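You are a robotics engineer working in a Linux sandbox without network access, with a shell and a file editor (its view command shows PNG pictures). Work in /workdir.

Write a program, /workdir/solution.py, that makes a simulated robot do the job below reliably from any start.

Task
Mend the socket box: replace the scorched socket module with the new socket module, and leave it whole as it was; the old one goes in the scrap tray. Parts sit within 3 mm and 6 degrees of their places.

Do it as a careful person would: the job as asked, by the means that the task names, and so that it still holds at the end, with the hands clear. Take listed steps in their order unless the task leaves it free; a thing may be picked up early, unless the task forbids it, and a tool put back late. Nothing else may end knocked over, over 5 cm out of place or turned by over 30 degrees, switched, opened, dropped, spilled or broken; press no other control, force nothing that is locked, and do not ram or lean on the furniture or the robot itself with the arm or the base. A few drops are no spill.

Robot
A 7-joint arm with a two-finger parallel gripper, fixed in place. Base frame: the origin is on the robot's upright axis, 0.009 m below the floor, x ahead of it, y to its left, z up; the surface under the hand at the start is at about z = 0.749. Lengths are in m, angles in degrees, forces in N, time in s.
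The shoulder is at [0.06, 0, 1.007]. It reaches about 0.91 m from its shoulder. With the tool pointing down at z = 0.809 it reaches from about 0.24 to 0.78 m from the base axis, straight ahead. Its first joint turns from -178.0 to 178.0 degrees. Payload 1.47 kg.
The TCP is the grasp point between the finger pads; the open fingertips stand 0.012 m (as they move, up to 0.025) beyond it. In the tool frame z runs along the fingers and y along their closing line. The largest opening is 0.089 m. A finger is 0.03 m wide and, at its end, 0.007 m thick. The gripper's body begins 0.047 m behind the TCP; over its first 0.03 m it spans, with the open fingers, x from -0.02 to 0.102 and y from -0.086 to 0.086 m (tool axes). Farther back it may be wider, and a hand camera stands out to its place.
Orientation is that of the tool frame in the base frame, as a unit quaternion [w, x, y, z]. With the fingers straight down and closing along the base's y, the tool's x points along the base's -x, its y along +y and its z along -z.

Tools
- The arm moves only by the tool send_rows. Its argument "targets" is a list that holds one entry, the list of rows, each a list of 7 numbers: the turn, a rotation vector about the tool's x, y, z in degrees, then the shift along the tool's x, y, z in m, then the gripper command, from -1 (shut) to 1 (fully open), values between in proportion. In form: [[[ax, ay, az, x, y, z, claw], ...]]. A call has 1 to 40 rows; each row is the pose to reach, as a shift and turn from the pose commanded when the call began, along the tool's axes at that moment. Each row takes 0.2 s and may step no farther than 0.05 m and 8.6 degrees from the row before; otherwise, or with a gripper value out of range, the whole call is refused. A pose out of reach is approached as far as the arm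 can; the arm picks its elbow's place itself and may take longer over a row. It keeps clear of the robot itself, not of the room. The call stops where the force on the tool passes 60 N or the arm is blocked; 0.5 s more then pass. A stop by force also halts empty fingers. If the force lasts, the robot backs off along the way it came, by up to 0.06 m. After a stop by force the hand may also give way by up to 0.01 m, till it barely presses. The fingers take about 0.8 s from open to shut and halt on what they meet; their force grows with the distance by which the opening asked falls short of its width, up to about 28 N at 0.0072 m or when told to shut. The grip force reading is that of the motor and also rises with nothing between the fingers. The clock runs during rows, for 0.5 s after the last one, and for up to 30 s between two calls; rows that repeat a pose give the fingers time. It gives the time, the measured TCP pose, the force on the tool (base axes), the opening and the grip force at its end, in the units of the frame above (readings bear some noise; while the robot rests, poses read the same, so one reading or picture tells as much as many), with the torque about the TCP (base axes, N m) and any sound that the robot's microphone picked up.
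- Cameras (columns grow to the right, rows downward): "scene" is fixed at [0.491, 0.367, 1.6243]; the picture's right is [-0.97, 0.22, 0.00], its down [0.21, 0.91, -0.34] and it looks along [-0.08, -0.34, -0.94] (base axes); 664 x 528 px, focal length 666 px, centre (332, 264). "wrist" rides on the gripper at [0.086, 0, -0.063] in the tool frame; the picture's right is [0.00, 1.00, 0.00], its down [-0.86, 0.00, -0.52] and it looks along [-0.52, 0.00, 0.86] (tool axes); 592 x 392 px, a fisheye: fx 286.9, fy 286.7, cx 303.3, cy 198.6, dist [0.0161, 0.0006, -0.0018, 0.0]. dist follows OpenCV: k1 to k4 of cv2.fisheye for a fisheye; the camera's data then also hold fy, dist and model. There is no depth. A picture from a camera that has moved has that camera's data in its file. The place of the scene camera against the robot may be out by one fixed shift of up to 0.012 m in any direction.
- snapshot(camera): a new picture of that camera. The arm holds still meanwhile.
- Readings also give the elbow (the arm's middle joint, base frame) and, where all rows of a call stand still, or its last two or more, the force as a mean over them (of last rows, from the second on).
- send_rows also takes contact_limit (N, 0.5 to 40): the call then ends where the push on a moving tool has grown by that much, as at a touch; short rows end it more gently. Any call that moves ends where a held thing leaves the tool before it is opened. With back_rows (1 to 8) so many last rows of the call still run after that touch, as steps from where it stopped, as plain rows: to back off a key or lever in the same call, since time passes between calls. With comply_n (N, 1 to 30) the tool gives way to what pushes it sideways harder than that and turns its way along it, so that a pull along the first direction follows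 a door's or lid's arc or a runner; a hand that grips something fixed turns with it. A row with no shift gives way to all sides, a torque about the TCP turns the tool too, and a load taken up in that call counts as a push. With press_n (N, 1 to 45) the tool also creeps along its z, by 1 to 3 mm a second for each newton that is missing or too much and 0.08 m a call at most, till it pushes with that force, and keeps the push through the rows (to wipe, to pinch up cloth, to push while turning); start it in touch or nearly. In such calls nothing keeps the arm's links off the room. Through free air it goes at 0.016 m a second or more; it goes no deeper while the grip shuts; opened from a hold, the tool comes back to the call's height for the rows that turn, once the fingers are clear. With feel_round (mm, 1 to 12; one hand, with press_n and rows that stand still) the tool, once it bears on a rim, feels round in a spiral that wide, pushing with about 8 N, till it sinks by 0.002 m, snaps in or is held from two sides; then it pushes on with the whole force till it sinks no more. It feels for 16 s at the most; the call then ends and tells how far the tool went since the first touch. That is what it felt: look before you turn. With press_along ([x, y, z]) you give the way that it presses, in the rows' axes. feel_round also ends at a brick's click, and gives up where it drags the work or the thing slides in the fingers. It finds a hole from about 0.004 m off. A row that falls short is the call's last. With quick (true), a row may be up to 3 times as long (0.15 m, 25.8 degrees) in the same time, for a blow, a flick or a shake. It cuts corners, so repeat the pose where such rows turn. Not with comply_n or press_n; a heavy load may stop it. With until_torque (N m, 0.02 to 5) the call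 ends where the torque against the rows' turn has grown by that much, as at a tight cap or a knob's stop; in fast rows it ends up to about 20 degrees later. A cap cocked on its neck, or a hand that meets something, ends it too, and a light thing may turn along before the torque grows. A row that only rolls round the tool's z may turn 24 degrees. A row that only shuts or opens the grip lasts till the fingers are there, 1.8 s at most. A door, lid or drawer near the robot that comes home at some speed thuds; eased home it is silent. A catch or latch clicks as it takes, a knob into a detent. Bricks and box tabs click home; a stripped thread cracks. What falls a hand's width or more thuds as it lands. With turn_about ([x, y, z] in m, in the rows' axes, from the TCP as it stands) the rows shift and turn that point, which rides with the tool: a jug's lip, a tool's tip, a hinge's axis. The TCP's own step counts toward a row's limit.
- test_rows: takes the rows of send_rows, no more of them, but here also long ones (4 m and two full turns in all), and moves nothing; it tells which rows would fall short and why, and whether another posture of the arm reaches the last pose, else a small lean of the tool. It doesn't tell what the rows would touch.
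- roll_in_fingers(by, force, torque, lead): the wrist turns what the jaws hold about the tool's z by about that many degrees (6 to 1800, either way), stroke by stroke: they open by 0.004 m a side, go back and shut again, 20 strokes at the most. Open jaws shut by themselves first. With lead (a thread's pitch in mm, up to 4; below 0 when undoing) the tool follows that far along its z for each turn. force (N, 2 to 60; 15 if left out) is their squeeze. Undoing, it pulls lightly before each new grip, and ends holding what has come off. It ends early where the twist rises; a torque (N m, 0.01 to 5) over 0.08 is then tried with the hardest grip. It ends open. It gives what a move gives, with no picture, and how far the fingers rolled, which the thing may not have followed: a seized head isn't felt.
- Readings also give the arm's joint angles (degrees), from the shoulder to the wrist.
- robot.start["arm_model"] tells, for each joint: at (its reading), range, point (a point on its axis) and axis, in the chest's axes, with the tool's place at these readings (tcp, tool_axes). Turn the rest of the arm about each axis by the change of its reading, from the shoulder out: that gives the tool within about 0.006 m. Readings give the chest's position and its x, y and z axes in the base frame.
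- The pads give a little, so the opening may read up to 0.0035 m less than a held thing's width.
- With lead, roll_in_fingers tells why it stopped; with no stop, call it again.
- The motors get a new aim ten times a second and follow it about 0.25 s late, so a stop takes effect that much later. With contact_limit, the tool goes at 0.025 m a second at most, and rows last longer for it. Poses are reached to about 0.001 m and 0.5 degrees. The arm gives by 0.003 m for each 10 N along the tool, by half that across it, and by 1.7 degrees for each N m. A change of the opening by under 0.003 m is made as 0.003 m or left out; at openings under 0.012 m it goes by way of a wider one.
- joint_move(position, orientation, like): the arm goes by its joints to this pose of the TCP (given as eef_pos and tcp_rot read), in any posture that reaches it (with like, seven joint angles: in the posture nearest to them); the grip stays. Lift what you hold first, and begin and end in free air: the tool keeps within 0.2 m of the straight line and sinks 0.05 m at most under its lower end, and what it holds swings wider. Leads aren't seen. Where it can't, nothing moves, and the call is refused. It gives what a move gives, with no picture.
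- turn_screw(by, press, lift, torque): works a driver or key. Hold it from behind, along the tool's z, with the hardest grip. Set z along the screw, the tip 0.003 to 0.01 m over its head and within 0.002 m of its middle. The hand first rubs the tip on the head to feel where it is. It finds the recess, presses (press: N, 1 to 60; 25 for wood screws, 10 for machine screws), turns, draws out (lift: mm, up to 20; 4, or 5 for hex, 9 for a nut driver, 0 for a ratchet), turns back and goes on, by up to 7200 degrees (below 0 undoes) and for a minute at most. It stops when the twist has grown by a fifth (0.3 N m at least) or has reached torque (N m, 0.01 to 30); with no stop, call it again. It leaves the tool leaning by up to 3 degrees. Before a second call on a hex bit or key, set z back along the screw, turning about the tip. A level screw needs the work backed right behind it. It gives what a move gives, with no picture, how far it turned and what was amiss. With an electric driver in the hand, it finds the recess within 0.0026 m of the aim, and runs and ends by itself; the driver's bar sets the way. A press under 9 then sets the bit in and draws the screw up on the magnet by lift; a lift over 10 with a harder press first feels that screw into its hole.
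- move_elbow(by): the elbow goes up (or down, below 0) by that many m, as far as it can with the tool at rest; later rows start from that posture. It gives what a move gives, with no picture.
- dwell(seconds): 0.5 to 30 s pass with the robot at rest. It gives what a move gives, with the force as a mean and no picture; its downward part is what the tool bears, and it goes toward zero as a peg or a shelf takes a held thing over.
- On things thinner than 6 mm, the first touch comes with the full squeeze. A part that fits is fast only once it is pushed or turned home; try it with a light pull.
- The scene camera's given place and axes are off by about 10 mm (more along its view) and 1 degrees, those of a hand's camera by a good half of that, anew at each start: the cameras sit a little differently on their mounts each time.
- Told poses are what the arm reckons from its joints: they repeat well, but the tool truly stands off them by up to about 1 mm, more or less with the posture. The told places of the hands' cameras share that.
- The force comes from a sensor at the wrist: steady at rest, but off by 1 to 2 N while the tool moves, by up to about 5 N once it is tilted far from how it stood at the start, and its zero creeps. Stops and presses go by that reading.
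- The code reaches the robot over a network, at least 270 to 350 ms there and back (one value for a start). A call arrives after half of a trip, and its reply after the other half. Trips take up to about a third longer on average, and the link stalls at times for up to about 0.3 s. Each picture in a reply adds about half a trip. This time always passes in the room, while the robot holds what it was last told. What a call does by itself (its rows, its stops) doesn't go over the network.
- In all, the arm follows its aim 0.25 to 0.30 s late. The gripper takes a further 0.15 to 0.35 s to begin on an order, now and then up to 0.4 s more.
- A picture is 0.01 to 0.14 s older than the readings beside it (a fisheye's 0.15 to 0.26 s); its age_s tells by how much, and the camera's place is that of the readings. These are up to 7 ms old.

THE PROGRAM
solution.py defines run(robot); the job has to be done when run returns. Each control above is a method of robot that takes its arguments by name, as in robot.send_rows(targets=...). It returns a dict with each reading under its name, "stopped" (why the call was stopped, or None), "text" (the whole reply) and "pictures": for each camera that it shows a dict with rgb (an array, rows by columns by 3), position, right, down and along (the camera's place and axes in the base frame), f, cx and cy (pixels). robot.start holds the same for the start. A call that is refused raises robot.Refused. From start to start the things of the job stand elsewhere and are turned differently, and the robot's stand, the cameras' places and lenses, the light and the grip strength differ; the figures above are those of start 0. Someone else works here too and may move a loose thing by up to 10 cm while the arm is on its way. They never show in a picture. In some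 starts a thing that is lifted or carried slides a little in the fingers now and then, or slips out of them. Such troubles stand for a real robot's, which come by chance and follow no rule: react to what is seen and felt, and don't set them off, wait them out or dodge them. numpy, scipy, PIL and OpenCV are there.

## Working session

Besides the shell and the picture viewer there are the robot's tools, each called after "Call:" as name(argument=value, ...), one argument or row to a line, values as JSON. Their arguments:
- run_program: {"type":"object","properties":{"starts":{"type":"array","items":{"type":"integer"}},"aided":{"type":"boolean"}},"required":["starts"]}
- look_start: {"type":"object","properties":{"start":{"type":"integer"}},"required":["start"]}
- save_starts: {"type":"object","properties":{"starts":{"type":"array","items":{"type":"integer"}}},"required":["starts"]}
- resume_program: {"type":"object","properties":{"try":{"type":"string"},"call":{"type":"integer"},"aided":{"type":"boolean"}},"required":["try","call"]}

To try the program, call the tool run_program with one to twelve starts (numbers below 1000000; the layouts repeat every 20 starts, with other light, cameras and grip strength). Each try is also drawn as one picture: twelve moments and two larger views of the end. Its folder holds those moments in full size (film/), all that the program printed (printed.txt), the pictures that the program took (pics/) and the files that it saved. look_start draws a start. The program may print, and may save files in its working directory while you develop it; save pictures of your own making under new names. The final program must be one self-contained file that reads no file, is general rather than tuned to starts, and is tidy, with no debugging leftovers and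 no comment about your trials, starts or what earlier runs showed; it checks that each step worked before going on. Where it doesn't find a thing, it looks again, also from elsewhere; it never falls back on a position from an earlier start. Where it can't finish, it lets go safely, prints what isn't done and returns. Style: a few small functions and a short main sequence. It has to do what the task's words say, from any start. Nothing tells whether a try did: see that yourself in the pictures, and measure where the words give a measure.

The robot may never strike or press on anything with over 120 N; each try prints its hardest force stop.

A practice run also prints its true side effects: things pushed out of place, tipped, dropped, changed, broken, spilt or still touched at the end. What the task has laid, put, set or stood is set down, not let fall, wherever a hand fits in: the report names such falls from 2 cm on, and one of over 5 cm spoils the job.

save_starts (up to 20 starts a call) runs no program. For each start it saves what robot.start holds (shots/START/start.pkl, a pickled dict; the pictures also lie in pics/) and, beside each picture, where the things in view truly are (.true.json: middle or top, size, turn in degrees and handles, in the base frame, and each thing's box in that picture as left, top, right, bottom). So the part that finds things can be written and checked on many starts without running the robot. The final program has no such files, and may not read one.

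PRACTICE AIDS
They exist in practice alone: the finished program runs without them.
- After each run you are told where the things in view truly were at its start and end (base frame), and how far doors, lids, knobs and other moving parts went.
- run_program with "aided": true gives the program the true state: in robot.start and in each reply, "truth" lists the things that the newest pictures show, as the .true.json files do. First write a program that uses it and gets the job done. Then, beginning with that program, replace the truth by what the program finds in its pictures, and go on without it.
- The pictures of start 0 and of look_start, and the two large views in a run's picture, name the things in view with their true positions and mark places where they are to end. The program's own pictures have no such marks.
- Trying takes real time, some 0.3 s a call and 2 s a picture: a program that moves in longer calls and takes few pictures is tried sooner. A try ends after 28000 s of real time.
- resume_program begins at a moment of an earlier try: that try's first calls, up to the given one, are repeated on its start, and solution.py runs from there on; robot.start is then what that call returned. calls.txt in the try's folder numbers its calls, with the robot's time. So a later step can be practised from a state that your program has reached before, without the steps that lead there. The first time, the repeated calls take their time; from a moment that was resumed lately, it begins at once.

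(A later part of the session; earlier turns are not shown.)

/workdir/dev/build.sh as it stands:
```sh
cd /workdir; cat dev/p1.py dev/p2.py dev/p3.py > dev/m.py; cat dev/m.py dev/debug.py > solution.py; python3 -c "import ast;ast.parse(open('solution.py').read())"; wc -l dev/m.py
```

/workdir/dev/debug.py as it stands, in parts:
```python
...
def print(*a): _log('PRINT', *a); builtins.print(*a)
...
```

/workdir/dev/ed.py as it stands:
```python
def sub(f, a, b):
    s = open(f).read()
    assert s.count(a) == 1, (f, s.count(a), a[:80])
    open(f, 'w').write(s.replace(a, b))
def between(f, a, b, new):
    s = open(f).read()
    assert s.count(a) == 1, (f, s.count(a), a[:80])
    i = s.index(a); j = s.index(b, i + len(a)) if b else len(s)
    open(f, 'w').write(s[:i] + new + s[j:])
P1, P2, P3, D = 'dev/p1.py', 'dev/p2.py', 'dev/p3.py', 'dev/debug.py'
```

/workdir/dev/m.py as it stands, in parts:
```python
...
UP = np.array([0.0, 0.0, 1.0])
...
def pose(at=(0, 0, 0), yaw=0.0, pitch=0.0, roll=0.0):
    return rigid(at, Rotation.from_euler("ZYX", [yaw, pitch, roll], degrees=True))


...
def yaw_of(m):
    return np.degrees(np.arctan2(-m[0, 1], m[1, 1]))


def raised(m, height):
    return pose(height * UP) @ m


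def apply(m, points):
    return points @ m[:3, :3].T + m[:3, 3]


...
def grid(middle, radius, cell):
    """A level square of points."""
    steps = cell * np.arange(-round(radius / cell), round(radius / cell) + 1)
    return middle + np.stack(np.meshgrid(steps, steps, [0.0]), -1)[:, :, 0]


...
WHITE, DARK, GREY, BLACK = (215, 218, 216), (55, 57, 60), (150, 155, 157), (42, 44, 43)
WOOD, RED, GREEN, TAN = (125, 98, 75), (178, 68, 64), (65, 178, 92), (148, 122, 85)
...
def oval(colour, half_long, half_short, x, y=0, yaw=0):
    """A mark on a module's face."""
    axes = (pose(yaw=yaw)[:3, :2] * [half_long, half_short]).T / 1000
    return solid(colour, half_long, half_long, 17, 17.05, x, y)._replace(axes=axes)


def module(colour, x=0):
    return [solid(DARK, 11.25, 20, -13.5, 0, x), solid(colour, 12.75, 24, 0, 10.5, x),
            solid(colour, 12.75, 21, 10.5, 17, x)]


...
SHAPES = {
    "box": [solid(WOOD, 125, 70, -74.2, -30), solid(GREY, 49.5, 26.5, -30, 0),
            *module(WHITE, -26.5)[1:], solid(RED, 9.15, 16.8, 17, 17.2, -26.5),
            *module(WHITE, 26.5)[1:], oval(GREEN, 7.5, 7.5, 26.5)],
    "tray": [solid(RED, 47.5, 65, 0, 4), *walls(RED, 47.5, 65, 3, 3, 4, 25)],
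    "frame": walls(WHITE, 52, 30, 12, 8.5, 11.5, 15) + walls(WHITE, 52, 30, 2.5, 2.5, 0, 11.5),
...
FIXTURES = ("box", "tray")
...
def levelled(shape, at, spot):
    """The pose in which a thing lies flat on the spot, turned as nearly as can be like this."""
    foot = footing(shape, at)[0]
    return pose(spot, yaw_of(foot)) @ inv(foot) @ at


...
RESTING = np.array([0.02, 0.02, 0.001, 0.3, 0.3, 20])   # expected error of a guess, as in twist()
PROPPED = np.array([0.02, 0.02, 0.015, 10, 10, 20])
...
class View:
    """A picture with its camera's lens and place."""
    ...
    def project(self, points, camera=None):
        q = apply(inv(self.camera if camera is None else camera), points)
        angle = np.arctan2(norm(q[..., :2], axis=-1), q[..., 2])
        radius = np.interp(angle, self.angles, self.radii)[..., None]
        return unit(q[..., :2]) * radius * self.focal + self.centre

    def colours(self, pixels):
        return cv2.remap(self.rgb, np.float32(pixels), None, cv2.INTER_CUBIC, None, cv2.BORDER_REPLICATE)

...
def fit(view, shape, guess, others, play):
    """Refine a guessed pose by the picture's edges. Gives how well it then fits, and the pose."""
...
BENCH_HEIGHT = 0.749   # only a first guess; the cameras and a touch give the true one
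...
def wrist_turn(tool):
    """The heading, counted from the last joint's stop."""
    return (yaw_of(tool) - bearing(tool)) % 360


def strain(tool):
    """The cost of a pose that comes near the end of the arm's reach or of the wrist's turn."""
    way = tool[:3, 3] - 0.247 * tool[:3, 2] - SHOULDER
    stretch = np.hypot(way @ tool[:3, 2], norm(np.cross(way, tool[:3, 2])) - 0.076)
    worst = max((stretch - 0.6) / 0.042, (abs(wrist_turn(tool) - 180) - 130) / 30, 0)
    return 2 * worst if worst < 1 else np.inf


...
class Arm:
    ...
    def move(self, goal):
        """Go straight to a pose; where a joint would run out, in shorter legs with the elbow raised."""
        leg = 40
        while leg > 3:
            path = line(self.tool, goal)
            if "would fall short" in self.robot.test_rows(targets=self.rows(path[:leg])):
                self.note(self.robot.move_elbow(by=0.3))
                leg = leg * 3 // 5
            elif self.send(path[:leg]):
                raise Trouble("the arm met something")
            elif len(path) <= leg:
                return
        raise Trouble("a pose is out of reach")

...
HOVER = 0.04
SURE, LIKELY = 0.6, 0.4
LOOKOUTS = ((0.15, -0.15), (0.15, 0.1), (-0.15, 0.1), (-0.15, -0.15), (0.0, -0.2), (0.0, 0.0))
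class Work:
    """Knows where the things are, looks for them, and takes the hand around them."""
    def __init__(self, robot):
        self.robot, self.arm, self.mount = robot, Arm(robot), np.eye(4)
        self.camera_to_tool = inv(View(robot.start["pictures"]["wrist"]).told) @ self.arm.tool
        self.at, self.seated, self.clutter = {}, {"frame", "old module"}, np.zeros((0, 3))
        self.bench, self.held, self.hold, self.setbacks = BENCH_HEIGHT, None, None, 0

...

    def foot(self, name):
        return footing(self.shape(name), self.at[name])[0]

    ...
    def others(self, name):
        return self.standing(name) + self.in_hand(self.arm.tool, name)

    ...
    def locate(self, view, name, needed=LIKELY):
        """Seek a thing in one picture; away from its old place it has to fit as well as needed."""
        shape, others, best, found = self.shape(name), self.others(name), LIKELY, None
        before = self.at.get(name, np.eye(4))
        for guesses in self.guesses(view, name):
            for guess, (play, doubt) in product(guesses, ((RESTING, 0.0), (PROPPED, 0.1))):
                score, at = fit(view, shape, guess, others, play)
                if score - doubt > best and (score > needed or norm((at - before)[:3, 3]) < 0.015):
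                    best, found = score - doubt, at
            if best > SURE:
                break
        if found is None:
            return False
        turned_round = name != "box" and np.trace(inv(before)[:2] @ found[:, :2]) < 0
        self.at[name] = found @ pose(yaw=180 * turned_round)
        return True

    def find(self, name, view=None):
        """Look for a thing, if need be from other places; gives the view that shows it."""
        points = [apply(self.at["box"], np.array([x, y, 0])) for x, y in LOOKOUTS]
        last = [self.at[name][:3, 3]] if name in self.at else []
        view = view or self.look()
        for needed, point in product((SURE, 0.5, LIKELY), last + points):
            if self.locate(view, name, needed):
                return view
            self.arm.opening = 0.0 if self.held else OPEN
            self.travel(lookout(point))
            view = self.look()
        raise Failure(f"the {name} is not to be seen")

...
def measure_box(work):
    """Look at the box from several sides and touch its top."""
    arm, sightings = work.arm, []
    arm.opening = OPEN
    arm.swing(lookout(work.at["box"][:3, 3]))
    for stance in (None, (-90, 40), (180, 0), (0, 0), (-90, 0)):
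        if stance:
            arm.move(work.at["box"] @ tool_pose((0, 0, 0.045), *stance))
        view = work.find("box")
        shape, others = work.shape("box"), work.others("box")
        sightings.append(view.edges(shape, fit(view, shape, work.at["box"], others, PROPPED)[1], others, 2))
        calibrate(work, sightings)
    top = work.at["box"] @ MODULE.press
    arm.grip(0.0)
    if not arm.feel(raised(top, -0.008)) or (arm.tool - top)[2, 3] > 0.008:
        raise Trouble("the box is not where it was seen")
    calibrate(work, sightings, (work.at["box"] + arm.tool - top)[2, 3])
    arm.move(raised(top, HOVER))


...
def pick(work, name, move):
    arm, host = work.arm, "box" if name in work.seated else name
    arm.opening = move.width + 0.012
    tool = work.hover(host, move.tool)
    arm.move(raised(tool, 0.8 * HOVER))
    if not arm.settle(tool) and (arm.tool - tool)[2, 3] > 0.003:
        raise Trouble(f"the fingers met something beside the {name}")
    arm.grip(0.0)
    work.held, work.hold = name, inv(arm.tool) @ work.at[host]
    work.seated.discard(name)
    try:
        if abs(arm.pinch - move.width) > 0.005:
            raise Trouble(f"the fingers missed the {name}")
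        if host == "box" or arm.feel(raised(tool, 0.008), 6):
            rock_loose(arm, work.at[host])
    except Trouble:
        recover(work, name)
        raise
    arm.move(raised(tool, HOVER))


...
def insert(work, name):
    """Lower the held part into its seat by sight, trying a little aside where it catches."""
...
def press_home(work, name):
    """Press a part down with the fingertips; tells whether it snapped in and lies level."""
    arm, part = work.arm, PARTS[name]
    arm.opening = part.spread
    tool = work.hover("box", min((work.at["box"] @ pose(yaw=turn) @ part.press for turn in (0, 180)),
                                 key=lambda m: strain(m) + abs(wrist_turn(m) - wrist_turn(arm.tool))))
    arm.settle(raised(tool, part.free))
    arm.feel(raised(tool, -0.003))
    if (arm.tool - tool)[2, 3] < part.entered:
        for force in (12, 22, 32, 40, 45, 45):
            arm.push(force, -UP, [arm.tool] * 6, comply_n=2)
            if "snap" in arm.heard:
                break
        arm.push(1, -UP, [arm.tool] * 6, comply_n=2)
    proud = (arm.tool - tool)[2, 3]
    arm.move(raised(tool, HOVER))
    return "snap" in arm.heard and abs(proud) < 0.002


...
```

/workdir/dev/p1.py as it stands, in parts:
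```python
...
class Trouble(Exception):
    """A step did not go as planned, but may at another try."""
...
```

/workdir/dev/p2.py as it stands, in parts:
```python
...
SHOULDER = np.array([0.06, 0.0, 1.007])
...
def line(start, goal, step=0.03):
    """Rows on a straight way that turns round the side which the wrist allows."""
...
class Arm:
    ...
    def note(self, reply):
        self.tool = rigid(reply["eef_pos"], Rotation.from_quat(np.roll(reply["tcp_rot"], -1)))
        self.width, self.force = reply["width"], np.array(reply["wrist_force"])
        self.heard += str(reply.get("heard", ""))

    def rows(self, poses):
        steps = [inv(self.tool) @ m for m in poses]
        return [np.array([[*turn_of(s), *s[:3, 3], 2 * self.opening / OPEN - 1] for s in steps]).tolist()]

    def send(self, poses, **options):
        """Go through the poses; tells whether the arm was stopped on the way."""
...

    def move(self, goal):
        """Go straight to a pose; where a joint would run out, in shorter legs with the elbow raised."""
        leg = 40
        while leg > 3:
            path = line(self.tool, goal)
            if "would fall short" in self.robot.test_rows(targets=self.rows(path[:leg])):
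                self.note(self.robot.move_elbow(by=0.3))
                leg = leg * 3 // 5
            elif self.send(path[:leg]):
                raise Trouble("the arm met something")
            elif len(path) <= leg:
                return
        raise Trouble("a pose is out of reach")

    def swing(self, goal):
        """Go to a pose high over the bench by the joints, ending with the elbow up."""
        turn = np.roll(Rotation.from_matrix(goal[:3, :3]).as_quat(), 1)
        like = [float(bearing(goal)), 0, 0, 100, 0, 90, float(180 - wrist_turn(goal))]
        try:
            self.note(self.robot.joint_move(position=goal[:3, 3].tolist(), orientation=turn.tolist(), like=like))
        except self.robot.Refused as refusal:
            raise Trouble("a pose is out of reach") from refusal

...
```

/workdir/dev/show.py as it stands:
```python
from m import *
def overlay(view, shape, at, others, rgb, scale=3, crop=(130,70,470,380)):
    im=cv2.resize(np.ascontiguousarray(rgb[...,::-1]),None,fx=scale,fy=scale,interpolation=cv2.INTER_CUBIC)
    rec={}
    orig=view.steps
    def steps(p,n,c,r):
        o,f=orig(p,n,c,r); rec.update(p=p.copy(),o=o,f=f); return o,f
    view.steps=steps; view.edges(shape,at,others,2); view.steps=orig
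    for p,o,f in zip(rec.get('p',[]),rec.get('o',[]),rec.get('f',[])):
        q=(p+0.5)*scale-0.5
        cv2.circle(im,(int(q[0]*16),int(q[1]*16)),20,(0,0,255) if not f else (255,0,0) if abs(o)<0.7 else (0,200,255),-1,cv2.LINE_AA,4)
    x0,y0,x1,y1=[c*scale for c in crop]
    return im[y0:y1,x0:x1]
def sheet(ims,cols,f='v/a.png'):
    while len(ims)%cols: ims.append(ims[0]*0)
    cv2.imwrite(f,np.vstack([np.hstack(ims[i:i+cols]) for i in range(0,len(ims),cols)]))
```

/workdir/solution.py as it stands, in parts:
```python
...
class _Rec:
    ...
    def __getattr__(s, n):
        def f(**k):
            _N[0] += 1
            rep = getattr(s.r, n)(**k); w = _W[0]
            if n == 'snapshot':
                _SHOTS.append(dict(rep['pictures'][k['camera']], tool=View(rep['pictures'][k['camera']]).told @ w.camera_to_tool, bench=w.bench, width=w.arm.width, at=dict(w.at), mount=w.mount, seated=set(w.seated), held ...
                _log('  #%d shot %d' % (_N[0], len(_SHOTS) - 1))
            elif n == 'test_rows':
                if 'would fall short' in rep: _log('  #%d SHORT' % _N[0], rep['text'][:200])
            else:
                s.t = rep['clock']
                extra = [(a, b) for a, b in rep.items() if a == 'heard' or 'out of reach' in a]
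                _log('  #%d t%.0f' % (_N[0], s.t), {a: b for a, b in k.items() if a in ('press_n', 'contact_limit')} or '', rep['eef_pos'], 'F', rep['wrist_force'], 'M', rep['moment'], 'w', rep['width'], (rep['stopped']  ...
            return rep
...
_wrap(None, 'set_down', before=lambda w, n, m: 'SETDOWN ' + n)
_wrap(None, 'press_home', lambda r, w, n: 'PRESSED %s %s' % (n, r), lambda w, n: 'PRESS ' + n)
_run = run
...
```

View /workdir/v/a.png

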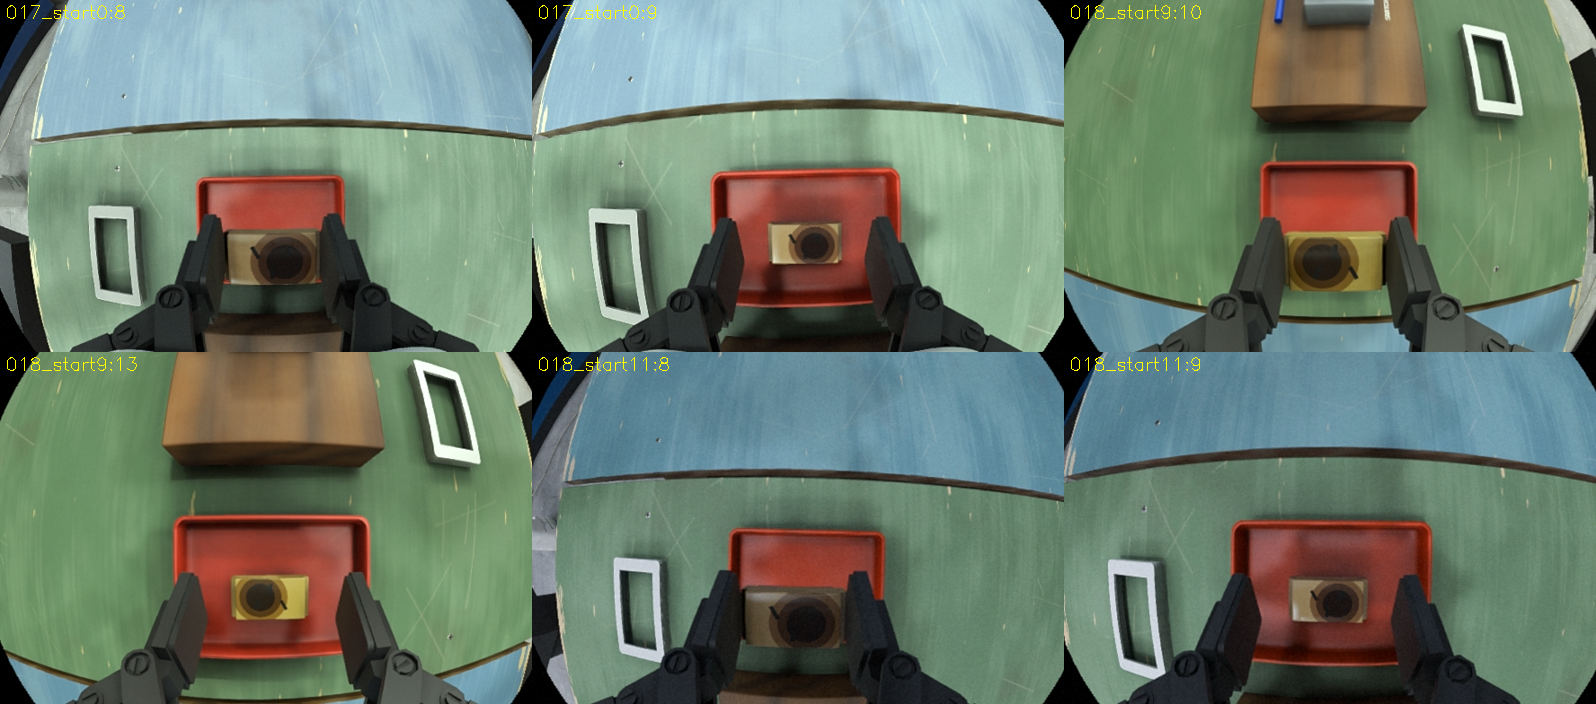

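```bash
cd /workdir && cat > dev/st.py <<'E'
import sys,pickle; sys.path.insert(0,'dev')
from show import *
import m
class R: start=pickle.load(open('shots/0/start.pkl','rb'))
def load(r): return pickle.load(open(f'runs/{r}/shots.pkl','rb'))
def state(s):
    w=Work(R); w.arm.tool=s['tool']; w.arm.width=s['width']; w.at=dict(s['at']); w.mount=s['mount']
    w.seated=type(w.seated)(s['seated'] if isinstance(s['seated'],type(w.seated)) else {k:0.0 for k in s['seated']}); w.held=s['held']; w.hold=s['hold']; w.clutter=s['clutter']; w.bench=s.get('bench') or w.foot('box')[2,3]
    w.flat=FIXTURES
    return w, View(s,w.mount)
def P(m): return '%s y%.1f tilt%.1f' % (np.round(m[:3, 3] * 1000, 1).tolist(), yaw_of(m), np.degrees(np.arccos(np.clip(m[2, 2], -1, 1))))
E
cat > dev/t10.py <<'E'
from st import *
C=[state(load(r)[i]) for r,i in (('017_start0',9),('018_start9',13),('018_start11',9),('018_start2',10),('015_start4',8))]
for w,v in C: w.locate(v,'old module')
for nm,sh in [('now',SHAPES['old module'])]+[((x,y,r,h),module(TAN)+[oval(BLACK,r,r,x,y)]+[oval((95,70,50),h,h,hx,y-0.5)]*(h>0)) for x,hx in((0,0),(1.5,0.5)) for y in (4,5) for r in (8.5,9.5) for h in (0,12.5)]:
    print(nm,[round(fit(v,sh,levelled(sh,w.at['old module'],np.array([*w.foot('old module')[:2,3],w.bench+0.004])),w.others('old module'),RESTING)[0],2) for w,v in C])
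ims=[]
for w,v in C:
    g=grid(np.array([0,0,0.017]),0.025,0.0002); ims.append(np.uint8(v.colours(v.project(apply(w.at['old module'],g))).clip(0,255))[...,::-1])
sheet(ims,5)
E
cd /workdir && PYTHONPATH=dev OMP_NUM_THREADS=1 python3 dev/t10.py | sed 's/np.float64//g'
```

```text
Traceback (most recent call last):
  File "/workdir/dev/t10.py", line 1, in <module>
    from st import *
  File "/workdir/dev/st.py", line 2, in <module>
    from show import *
  File "/workdir/dev/show.py", line 1, in <module>
    from m import *
  File "/workdir/dev/m.py", line 12, in <module>
    import cv2
ModuleNotFoundError: No module named 'cv2'
```

View /workdir/v/a.png

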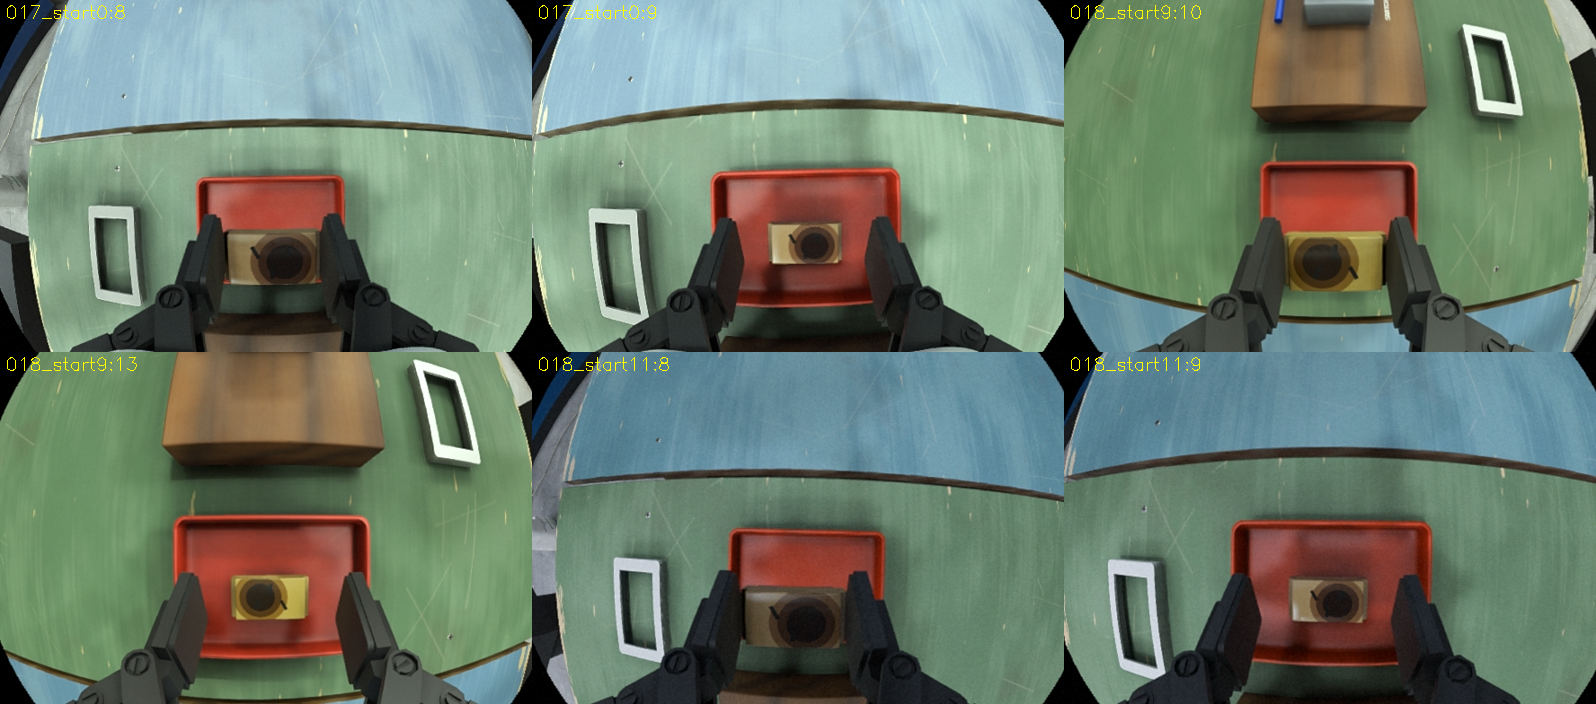

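```bash
cd /workdir && OMP_NUM_THREADS=1 python3 dev/t10.py | sed 's/np.float64//g'
```

```text
now [(0.51), (0.57), (0.46), (0.69), (0.7)]
(0, 4, 8.5, 0) [(0.43), (0.41), (0.31), (0.52), (0.53)]
(0, 4, 8.5, 12.5) [(0.37), (0.47), (0.25), (0.62), (0.64)]
(0, 4, 9.5, 0) [(0.44), (0.45), (0.28), (0.61), (0.6)]
(0, 4, 9.5, 12.5) [(0.37), (0.47), (0.25), (0.62), (0.64)]
(0, 5, 8.5, 0) [(0.41), (0.38), (0.33), (0.55), (0.53)]
(0, 5, 8.5, 12.5) [(0.44), (0.47), (0.29), (0.56), (0.63)]
(0, 5, 9.5, 0) [(0.41), (0.44), (0.31), (0.58), (0.6)]
(0, 5, 9.5, 12.5) [(0.44), (0.47), (0.29), (0.55), (0.63)]
(1.5, 4, 8.5, 0) [(0.45), (0.41), (0.41), (0.65), (0.68)]
(1.5, 4, 8.5, 12.5) [(0.41), (0.49), (0.25), (0.63), (0.63)]
(1.5, 4, 9.5, 0) [(0.42), (0.43), (0.28), (0.6), (0.63)]
(1.5, 4, 9.5, 12.5) [(0.41), (0.49), (0.25), (0.63), (0.63)]
(1.5, 5, 8.5, 0) [(0.51), (0.57), (0.47), (0.69), (0.7)]
(1.5, 5, 8.5, 12.5) [(0.46), (0.56), (0.32), (0.63), (0.66)]
(1.5, 5, 9.5, 0) [(0.42), (0.42), (0.4), (0.59), (0.61)]
(1.5, 5, 9.5, 12.5) [(0.46), (0.56), (0.32), (0.63), (0.66)]
```

View /workdir/v/a.png

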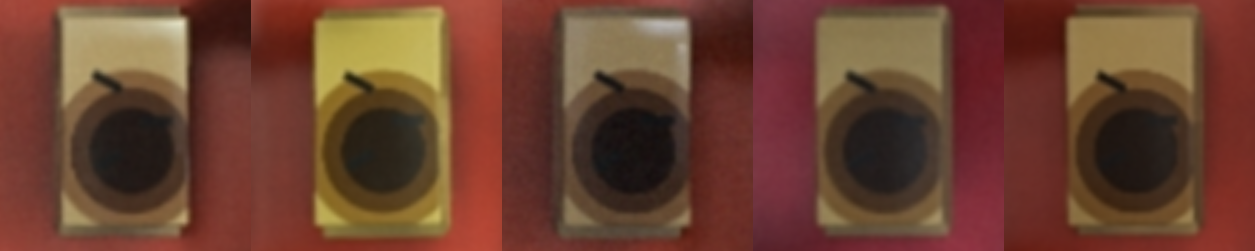

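```bash
cd /workdir && cp dev/ed.py . && python3 - <<'E'
from ed import *
sub(P2,'''        leg = 40
''','''        leg = 22
''')
sub(P2,'''    worst = max((stretch - 0.6) / 0.042, (abs(wrist_turn(tool) - 180) - 130) / 30, 0)
    return 2 * worst if worst < 1 else np.inf''','''    worst = max((stretch - 0.6) / 0.042, (abs(wrist_turn(tool) - 180) - 130) / 30, 0)
    return 2 * worst + 50 * max(0.42 - norm(tool[:2, 3]), 0) if worst < 1 else np.inf''')
sub(P2,'near the end of the arm\'s reach','near the ends of the arm\'s reach')
sub(P2,'SURE, LIKELY = 0.6, 0.4','SURE, LIKELY, FAINT = 0.6, 0.4, 0.28   # how well a model fits a picture')
between(P2,'        self.at, self.seated, self.clutter =','    def foot(','''        self.at = {}                                       # poses of the things that stand about
        self.seated = {"frame": 0.0, "old module": 0.0}    # parts in the box, and how proud they are
        self.held = self.hold = None                       # the part in the hand, and its pose there
        self.bench, self.clutter, self.flat, self.setbacks = BENCH_HEIGHT, np.zeros((0, 3)), (), 0

    def shape(self, name):
        parts = self.seated.items() if name == "box" else ()
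        return SHAPES[name] + [s._replace(low=s.low + proud * UP, high=s.high + proud * UP)
                               for part, proud in parts for s in SHAPES[part]]

    def seat(self, name):
        """From now on the part counts as a piece of the box."""
        self.seated[name] = max((self.at.pop(name) - self.at["box"])[2, 3], 0)

''')
between(P2,'        shape, others, best, found = self.shape(name), self.others(name), LIKELY','    def find(','''        shape, others, best, found = self.shape(name), self.others(name), FAINT, None
        before = self.at.get(name, np.eye(4))
        plays = [(RESTING, 0.0)] + [(PROPPED, 0.1)] * (name not in self.flat)
        for guesses in self.guesses(view, name):
            for guess, (play, doubt) in product(guesses, plays):
                score, at = fit(view, shape, guess, others, play)
                if score - doubt > best and (score > needed or norm((at - before)[:3, 3]) < 0.012):
                    best, found = score - doubt, at
            if best > SURE:
                break
        if found is None:
            return False
        turned_round = name not in ("box", "old module") and np.trace(inv(before)[:2] @ found[:, :2]) < 0
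        self.at[name] = found @ pose(yaw=180 * turned_round)
        return True

''')
sub(P3,'work.seated.discard(name)','work.seated.pop(name, None)')
sub(P3,'''    arm.move(raised(top, HOVER))
''','''    work.flat = FIXTURES
    arm.move(raised(top, HOVER))
''')
sub(P3,'''    proud = (arm.tool - tool)[2, 3]
    arm.move(raised(tool, HOVER))
    return "snap" in arm.heard and abs(proud) < 0.002''','''    work.seated[name] = (arm.tool - tool)[2, 3]
    arm.move(raised(tool, HOVER))
    return "snap" in arm.heard and abs(work.seated[name]) < 0.002''')
sub(D,'seated=set(w.seated)','seated=dict(w.seated)')
sub(D,"'PRESSED %s %s' % (n, r)","'PRESSED %s %s %.1f' % (n, r, 1000 * w.seated[n])")
E
rm ed.py; sh dev/build.sh; grep -n "elbow 1.0[0-9]" runs/018_start2/log.txt | sed 's/F \[.*\] w/w/' | sed -n '1,2p;12,22p' | cut -c1-150
cat dev/m.py > solution.py; cat >> solution.py <<'E'

def run(robot):
    print(robot.start['elbow'], robot.start['joint angles'])
    for by in (0.3, 0.1, 0.1, 0.1):
        r = robot.move_elbow(by=by); print(by, r['clock'], r['eef_pos'], r['elbow'], r['joint angles'], r['text'][:100])
E
```

```text
977 dev/m.py
98:  #93 t146  [0.6338, -0.2677, 0.9059] w 0.0588   elbow 1.06  [-75, 80, 93, 69, -53, 88, -74]
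99:  #95 t148  [0.6324, -0.2682, 0.8074] w 0.0588   elbow 1.02  [-77, 87, 87, 74, -58, 80, -76]
116:  #111 t171  [0.3543, -0.1325, 0.7671] w 0.0619   elbow 1.00  [-126, 90, 85, 138, -65, 81, -81]
117:  #113 t173  [0.3543, -0.1322, 0.8075] w 0.0619   elbow 1.02  [-126, 88, 91, 139, -59, 84, -80]
145:  #138 t207  [0.3545, -0.1252, 0.8206] w 0.0588   elbow 1.01  [-126, 90, 92, 137, -54, 85, -81]
148:  #141 t209  [0.3544, -0.1238, 0.8114] w 0.0588   elbow 1.01  [-126, 90, 90, 137, -55, 84, -81]
149:  #142 t212 {'contact_limit': 4.0} [0.355, -0.124, 0.7792] w 0.0588   elbow 1.00  [-126, 91, 85, 137, -59, 82, -83]
153:  #144 t216 {'contact_limit': 6} [0.3551, -0.1241, 0.7874] w 0.0481   elbow 1.00  [-126, 91, 86, 137, -59, 83, -83]
155:  #146 t218  [0.3548, -0.1241, 0.8197] w 0.0481   elbow 1.01  [-126, 90, 91, 137, -54, 85, -81]
157:  #148 t220  [0.3546, -0.124, 0.9219] w 0.0481   elbow 1.04  [-124, 86, 106, 133, -41, 92, -77]
221:  #200 t294  [0.2623, 0.0815, 0.8401] w 0.0723   elbow 1.02  [-95, 92, 114, 169, -67, 97, -16]
223:  #202 t296  [0.2621, 0.0814, 0.8399] w 0.0723  [('out of reach, approached as far as the arm can', 'row 1')] elbow 1.02 move_elbow [-95, 92, 114,
225:  #204 t298  [0.262, 0.0814, 0.8399] w 0.0723  [('out of reach, approached as far as the arm can', 'row 1')] elbow 1.02 move_elbow [-95, 92, 114, 
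```

```bash
cd /workdir && sed -n '90,97p' runs/018_start2/calls.txt | cut -c1-120; sed -n '92,99p' runs/018_start2/log.txt | sed 's/F \[.*\] w/w/' | cut -c1-150
```

```text
90 138.7 s test_rows
91 143.9 s send_rows
92 144.3 s test_rows
93 146.2 s send_rows
94 146.5 s test_rows
95 148.2 s send_rows
96 148.5 s snapshot
97 149.1 s test_rows
  #85 shot 10
LOCATE old module True best 0.69 of 2 first [0.69, 0.63] [521.1, 114.0, 755.2] y-88.9 tilt0.1
PICK new module cost 45.3 lean 30 turn 274 w 0.048 -> bench [18.3, -165.0, -61.4] y180.0 tilt90.2
  #87 t136  [0.5204, 0.1173, 0.905] w 0.0588   elbow 1.25  [-23, 30, 61, 107, -52, 89, 145]
  #89 t138  [0.5204, 0.118, 0.9056] w 0.0588   elbow 1.26  [-61, 27, 82, 120, -32, 61, 127]
  #91 t144  [0.5519, -0.2344, 0.9058] w 0.0588   elbow 1.13  [-87, 65, 92, 100, -65, 88, -56]
  #93 t146  [0.6338, -0.2677, 0.9059] w 0.0588   elbow 1.06  [-75, 80, 93, 69, -53, 88, -74]
  #95 t148  [0.6324, -0.2682, 0.8074] w 0.0588   elbow 1.02  [-77, 87, 87, 74, -58, 80, -76]
```

Call:
resume_program(
  try="018_start2",
  call=93,
)

```text
start 2: the program ran to its end; ended at 152 s after 4 calls; force stops 0; side effects: none; picture: runs/019_start2/film.png
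truly, at the start (base frame, m): switch module middle [0.521, -0.073, 0.813], turned -90.0 degrees; new socket module middle [0.637, -0.259, 0.75], turned 69.0 degrees; lamp module middle [0.521, -0.126, 0.813], turned -90.0 degrees; cover frame middle [0.521, -0.1, 0.819], turned -90.0 degrees; scorched socket module middle [0.521, -0.1, 0.813], turned -90.0 degrees; mod scrap top [0.521, 0.113, 0.741], turned -90.0 degrees; socket block middle [0.521, -0.1, 0.774], turned -90.0 degrees; rubber damper middle [0.476, -0.347, 0.742], turned 90.0 degrees; rubber damper middle [0.536, -0.347, 0.742], turned 90.0 degrees; rubber damper middle [0.476, -0.397, 0.742], turned 90.0 degrees; scrap tray middle [0.521, 0.113, 0.75], turned -90.0 degrees; rubber damper middle [0.536, -0.397, 0.742], turned 90.0 degrees; square fan middle [0.521, -0.5, 0.75], turned -87.0 degrees
truly, at the end (base frame, m): switch module middle [0.52, -0.073, 0.813], turned -90.0 degrees; new socket module middle [0.637, -0.259, 0.75], turned 69.0 degrees; lamp module middle [0.52, -0.126, 0.813], turned -90.0 degrees; cover frame middle [0.354, 0.08, 0.745], turned -90.0 degrees; scorched socket module middle [0.521, 0.113, 0.756], turned -89.0 degrees; mod scrap top [0.521, 0.113, 0.741], turned -90.0 degrees; rubber damper middle [0.536, -0.347, 0.742], turned 90.0 degrees; rubber damper middle [0.536, -0.397, 0.742], turned 90.0 degrees; rubber damper middle [0.476, -0.347, 0.742], turned 90.0 degrees; socket block middle [0.52, -0.1, 0.774], turned -90.0 degrees; rubber damper middle [0.476, -0.397, 0.742], turned 90.0 degrees; square fan middle [0.521, -0.5, 0.75], turned -87.0 degrees; scrap tray middle [0.521, 0.113, 0.75], turned -90.0 degrees
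[0.1839, -0.265, 1.061] [-75.2, 79.9, 92.8, 69.0, -52.8, 87.7, -73.6]
0.3 148.3 [0.6335, -0.2673, 0.9059] [0.2209, -0.1759, 1.1849] [-53.8, 44.1, 29.2, 72.5, 9.9, 72.9, -103.4] clock: 148.3
eef_pos: [0.6335, -0.2673, 0.9059]
tcp_rot: [-0.144, 0.796, 0.548, 0.213]
wrist_force: 
0.1 149.7 [0.6332, -0.2677, 0.9049] [0.235, -0.154, 1.191] [-44.7, 41.8, 14.8, 71.9, 20.0, 74.6, -108.7] clock: 149.7
eef_pos: [0.6332, -0.2677, 0.9049]
tcp_rot: [-0.145, 0.796, 0.548, 0.212]
wrist_force: 
0.1 150.8 [0.6332, -0.2676, 0.9048] [0.2351, -0.1551, 1.191] [-44.7, 41.9, 14.9, 71.9, 20.0, 74.6, -108.6] clock: 150.8
eef_pos: [0.6332, -0.2676, 0.9048]
tcp_rot: [-0.145, 0.796, 0.548, 0.212]
wrist_force: 
0.1 152.0 [0.6332, -0.2676, 0.9048] [0.2351, -0.1551, 1.191] [-44.7, 41.9, 14.9, 71.9, 20.0, 74.6, -108.6] clock: 152.0
eef_pos: [0.6332, -0.2676, 0.9048]
tcp_rot: [-0.145, 0.796, 0.548, 0.212]
wrist_force:
```

```bash
cd /workdir && cat > /tmp/e.py <<'E'
import sys; sys.path.insert(0,'dev')
from ed import *
between(P2,'    def move(self, goal):','    def swing(','''    def move(self, goal):
        """Go straight to a pose, in shorter legs where a joint would run out, keeping the elbow up."""
        leg = 22
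        while leg > 3:
            path = line(self.tool, goal)
            short = "would fall short" in self.robot.test_rows(targets=self.rows(path[:leg]))
            if not short and self.send(path[:leg]):
                raise Trouble("the arm met something")
            if short or (len(path) > 5 and self.elbow < SHOULDER[2] + 0.19):
                self.note(self.robot.move_elbow(by=0.3))
            if short:
                leg = leg * 3 // 5
            elif len(path) <= leg:
                return
        raise Trouble("a pose is out of reach")

''')
sub(P2,'''self.width, self.force = reply["width"], np.array(reply["wrist_force"])''','''self.width, self.force, self.elbow = reply["width"], reply["wrist_force"], reply["elbow"][2]''')
E
python3 /tmp/e.py; sh dev/build.sh
```

```text
979 dev/m.py
```

Call:
run_program(
  starts=[1,3,5,6,7,8],
  aided=true,
)

```text
start 1: the program ran to its end; ended at 611 s after 429 calls; force stops 0; side effects: none; picture: runs/020_start1/film.png
truly, at the start (base frame, m): switch module middle [0.47, 0.509, 0.819], turned -47.0 degrees; new socket module middle [0.443, 0.276, 0.755], turned 12.0 degrees; lamp module middle [0.507, 0.471, 0.819], turned -47.0 degrees; cover frame middle [0.489, 0.49, 0.824], turned -47.0 degrees; scorched socket module middle [0.489, 0.49, 0.819], turned -47.0 degrees; mod scrap top [0.343, 0.645, 0.747], turned -47.0 degrees; socket block middle [0.489, 0.49, 0.78], turned -47.0 degrees; scrap tray middle [0.343, 0.645, 0.755], turned -47.0 degrees; rubber damper middle [0.625, 0.279, 0.748], turned 133.0 degrees
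truly, at the end (base frame, m): switch module middle [0.468, 0.507, 0.818], turned -47.0 degrees; new socket module middle [0.486, 0.488, 0.818], turned -47.0 degrees; lamp module middle [0.504, 0.468, 0.818], turned -47.0 degrees; cover frame middle [0.486, 0.487, 0.825], turned -47.0 degrees; scorched socket module middle [0.343, 0.645, 0.762], turned -47.0 degrees; mod scrap top [0.343, 0.645, 0.747], turned -47.0 degrees; socket block middle [0.486, 0.488, 0.78], turned -47.0 degrees; scrap tray middle [0.343, 0.645, 0.755], turned -47.0 degrees; rubber damper middle [0.669, 0.32, 0.748], turned 133.0 degrees; rubber damper middle [0.625, 0.279, 0.748], turned 133.0 degrees; rubber damper middle [0.703, 0.284, 0.748], turned 133.0 degrees; rubber damper middle [0.659, 0.243, 0.748], turned 133.0 degrees
Setback: the arm met something.
Stopped: the frame does not snap in. Not done: put the cover frame back.

start 3: the program ran to its end; ended at 394 s after 290 calls; force stops 0; side effects: none; picture: runs/020_start3/film.png
truly, at the start (base frame, m): switch module middle [0.532, 0.01, 0.814], turned -95.0 degrees; new socket module middle [0.4, -0.148, 0.751], turned -86.0 degrees; lamp module middle [0.527, -0.043, 0.814], turned -95.0 degrees; cover frame middle [0.53, -0.017, 0.82], turned -95.0 degrees; scorched socket module middle [0.53, -0.017, 0.814], turned -95.0 degrees; mod scrap top [0.547, 0.196, 0.742], turned -95.0 degrees; socket block middle [0.53, -0.017, 0.775], turned -95.0 degrees; scrap tray middle [0.547, 0.196, 0.751], turned -95.0 degrees
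truly, at the end (base frame, m): switch module middle [0.531, 0.009, 0.814], turned -95.0 degrees; new socket module middle [0.529, -0.017, 0.814], turned -95.0 degrees; lamp module middle [0.527, -0.043, 0.814], turned -95.0 degrees; cover frame middle [0.529, -0.017, 0.82], turned -95.0 degrees; scorched socket module middle [0.547, 0.196, 0.757], turned -95.0 degrees; mod scrap top [0.547, 0.196, 0.742], turned -95.0 degrees; socket block middle [0.529, -0.017, 0.775], turned -95.0 degrees; scrap tray middle [0.547, 0.196, 0.751], turned -95.0 degrees; rubber damper middle [0.524, -0.264, 0.743], turned 85.0 degrees; rubber damper middle [0.464, -0.259, 0.743], turned 85.0 degrees
Setback: a part slipped in the fingers.
Setback: the new module is not where it was.
The socket box is mended.

start 5: the program ran to its end; ended at 364 s after 260 calls; force stops 0; side effects: none; picture: runs/020_start5/film.png
truly, at the start (base frame, m): switch module middle [0.516, 0.334, 0.808], turned -55.0 degrees; new socket module middle [0.42, 0.2, 0.744], turned 149.0 degrees; lamp module middle [0.547, 0.29, 0.808], turned -55.0 degrees; cover frame middle [0.531, 0.312, 0.813], turned -55.0 degrees; scorched socket module middle [0.531, 0.312, 0.808], turned -55.0 degrees; mod scrap top [0.409, 0.486, 0.736], turned -55.0 degrees; rubber damper middle [0.637, 0.084, 0.737], turned 125.0 degrees; rubber damper middle [0.666, 0.043, 0.737], turned 125.0 degrees
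truly, at the end (base frame, m): switch module middle [0.516, 0.333, 0.807], turned -55.0 degrees; new socket module middle [0.532, 0.312, 0.807], turned -55.0 degrees; lamp module middle [0.547, 0.29, 0.807], turned -55.0 degrees; cover frame middle [0.531, 0.312, 0.813], turned -55.0 degrees; scorched socket module middle [0.409, 0.485, 0.751], turned -55.0 degrees; mod scrap top [0.409, 0.486, 0.736], turned -55.0 degrees; socket block middle [0.531, 0.312, 0.769], turned -55.0 degrees; scrap tray middle [0.409, 0.486, 0.744], turned -55.0 degrees; rubber damper middle [0.686, 0.119, 0.737], turned 125.0 degrees; rubber damper middle [0.637, 0.084, 0.737], turned 125.0 degrees; rubber damper middle [0.715, 0.078, 0.737], turned 125.0 degrees; rubber damper middle [0.666, 0.043, 0.737], turned 125.0 degrees
Setback: the new module is not where it was.
The socket box is mended.

start 6: the program ran to its end; ended at 363 s after 270 calls; force stops 0; side effects: none; picture: runs/020_start6/film.png
truly, at the start (base frame, m): switch module middle [0.639, 0.281, 0.819], turned -40.0 degrees; new socket module middle [0.528, 0.095, 0.756], turned -103.0 degrees; lamp module middle [0.68, 0.247, 0.819], turned -40.0 degrees; cover frame middle [0.66, 0.264, 0.825], turned -40.0 degrees; scorched socket module middle [0.66, 0.264, 0.819], turned -40.0 degrees; mod scrap top [0.497, 0.401, 0.747], turned -40.0 degrees; socket block middle [0.66, 0.264, 0.78], turned -40.0 degrees
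truly, at the end (base frame, m): switch module middle [0.639, 0.279, 0.819], turned -40.0 degrees; new socket module middle [0.659, 0.262, 0.819], turned -40.0 degrees; lamp module middle [0.68, 0.245, 0.819], turned -40.0 degrees; cover frame middle [0.659, 0.262, 0.825], turned -40.0 degrees; scorched socket module middle [0.497, 0.401, 0.763], turned -40.0 degrees; mod scrap top [0.497, 0.402, 0.747], turned -40.0 degrees; socket block middle [0.659, 0.262, 0.78], turned -40.0 degrees; scrap tray middle [0.497, 0.402, 0.756], turned -40.0 degrees; rubber damper middle [0.858, 0.116, 0.748], turned 140.0 degrees; rubber damper middle [0.819, 0.07, 0.748], turned 140.0 degrees; rubber damper middle [0.896, 0.083, 0.748], turned 140.0 degrees; rubber damper middle [0.857, 0.038, 0.748], turned 140.0 degrees
Setback: a part slipped in the fingers.
Setback: the new module is not where it was.
The socket box is mended.

start 7: the program ran to its end; ended at 308 s after 218 calls; force stops 0; side effects: none; picture: runs/020_start7/film.png
truly, at the start (base frame, m): switch module middle [0.563, -0.084, 0.819], turned -89.0 degrees; new socket module middle [0.31, -0.17, 0.755], turned 88.0 degrees; lamp module middle [0.564, -0.137, 0.819], turned -89.0 degrees; cover frame middle [0.564, -0.111, 0.824], turned -89.0 degrees; scorched socket module middle [0.564, -0.111, 0.819], turned -89.0 degrees; mod scrap top [0.561, 0.102, 0.747], turned -89.0 degrees; scrap tray middle [0.561, 0.102, 0.755], turned -89.0 degrees
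truly, at the end (base frame, m): switch module middle [0.563, -0.085, 0.819], turned -89.0 degrees; new socket module middle [0.563, -0.111, 0.818], turned -90.0 degrees; lamp module middle [0.563, -0.138, 0.819], turned -90.0 degrees; cover frame middle [0.563, -0.111, 0.824], turned -90.0 degrees; scorched socket module middle [0.561, 0.103, 0.762], turned -90.0 degrees; mod scrap top [0.561, 0.102, 0.747], turned -89.0 degrees; socket block middle [0.563, -0.111, 0.78], turned -90.0 degrees; scrap tray middle [0.561, 0.102, 0.755], turned -89.0 degrees; rubber damper middle [0.581, -0.357, 0.748], turned 91.0 degrees; rubber damper middle [0.521, -0.358, 0.748], turned 91.0 degrees
Setback: the frame is not where it was.
The socket box is mended.

start 8: the program ran to its end; ended at 775 s after 551 calls; force stops 0; side effects: none; picture: runs/020_start8/film.png
truly, at the start (base frame, m): switch module middle [0.361, 0.511, 0.825], turned -40.0 degrees; new socket module middle [0.601, 0.446, 0.762], turned -136.0 degrees; lamp module middle [0.402, 0.477, 0.825], turned -40.0 degrees; cover frame middle [0.381, 0.494, 0.831], turned -40.0 degrees; scorched socket module middle [0.381, 0.494, 0.825], turned -40.0 degrees; mod scrap top [0.218, 0.631, 0.753], turned -40.0 degrees; scrap tray middle [0.218, 0.631, 0.762], turned -40.0 degrees
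truly, at the end (base frame, m): switch module middle [0.362, 0.512, 0.825], turned -40.0 degrees; new socket module middle [0.382, 0.495, 0.825], turned -40.0 degrees; lamp module middle [0.402, 0.478, 0.825], turned -40.0 degrees; cover frame middle [0.381, 0.495, 0.832], turned -40.0 degrees; scorched socket module middle [0.217, 0.63, 0.769], turned -41.0 degrees; mod scrap top [0.218, 0.631, 0.753], turned -40.0 degrees; socket block middle [0.382, 0.495, 0.786], turned -40.0 degrees; scrap tray middle [0.218, 0.631, 0.762], turned -40.0 degrees; rubber damper middle [0.58, 0.346, 0.754], turned 140.0 degrees; rubber damper middle [0.542, 0.3, 0.754], turned 140.0 degrees; rubber damper middle [0.618, 0.314, 0.754], turned 140.0 degrees; rubber damper middle [0.58, 0.268, 0.754], turned 140.0 degrees
Setback: the new module is not where it was.
Setback: the arm met something.
Setback: the frame does not go in.
Stopped: the frame does not snap in. Not done: put the cover frame back.
```

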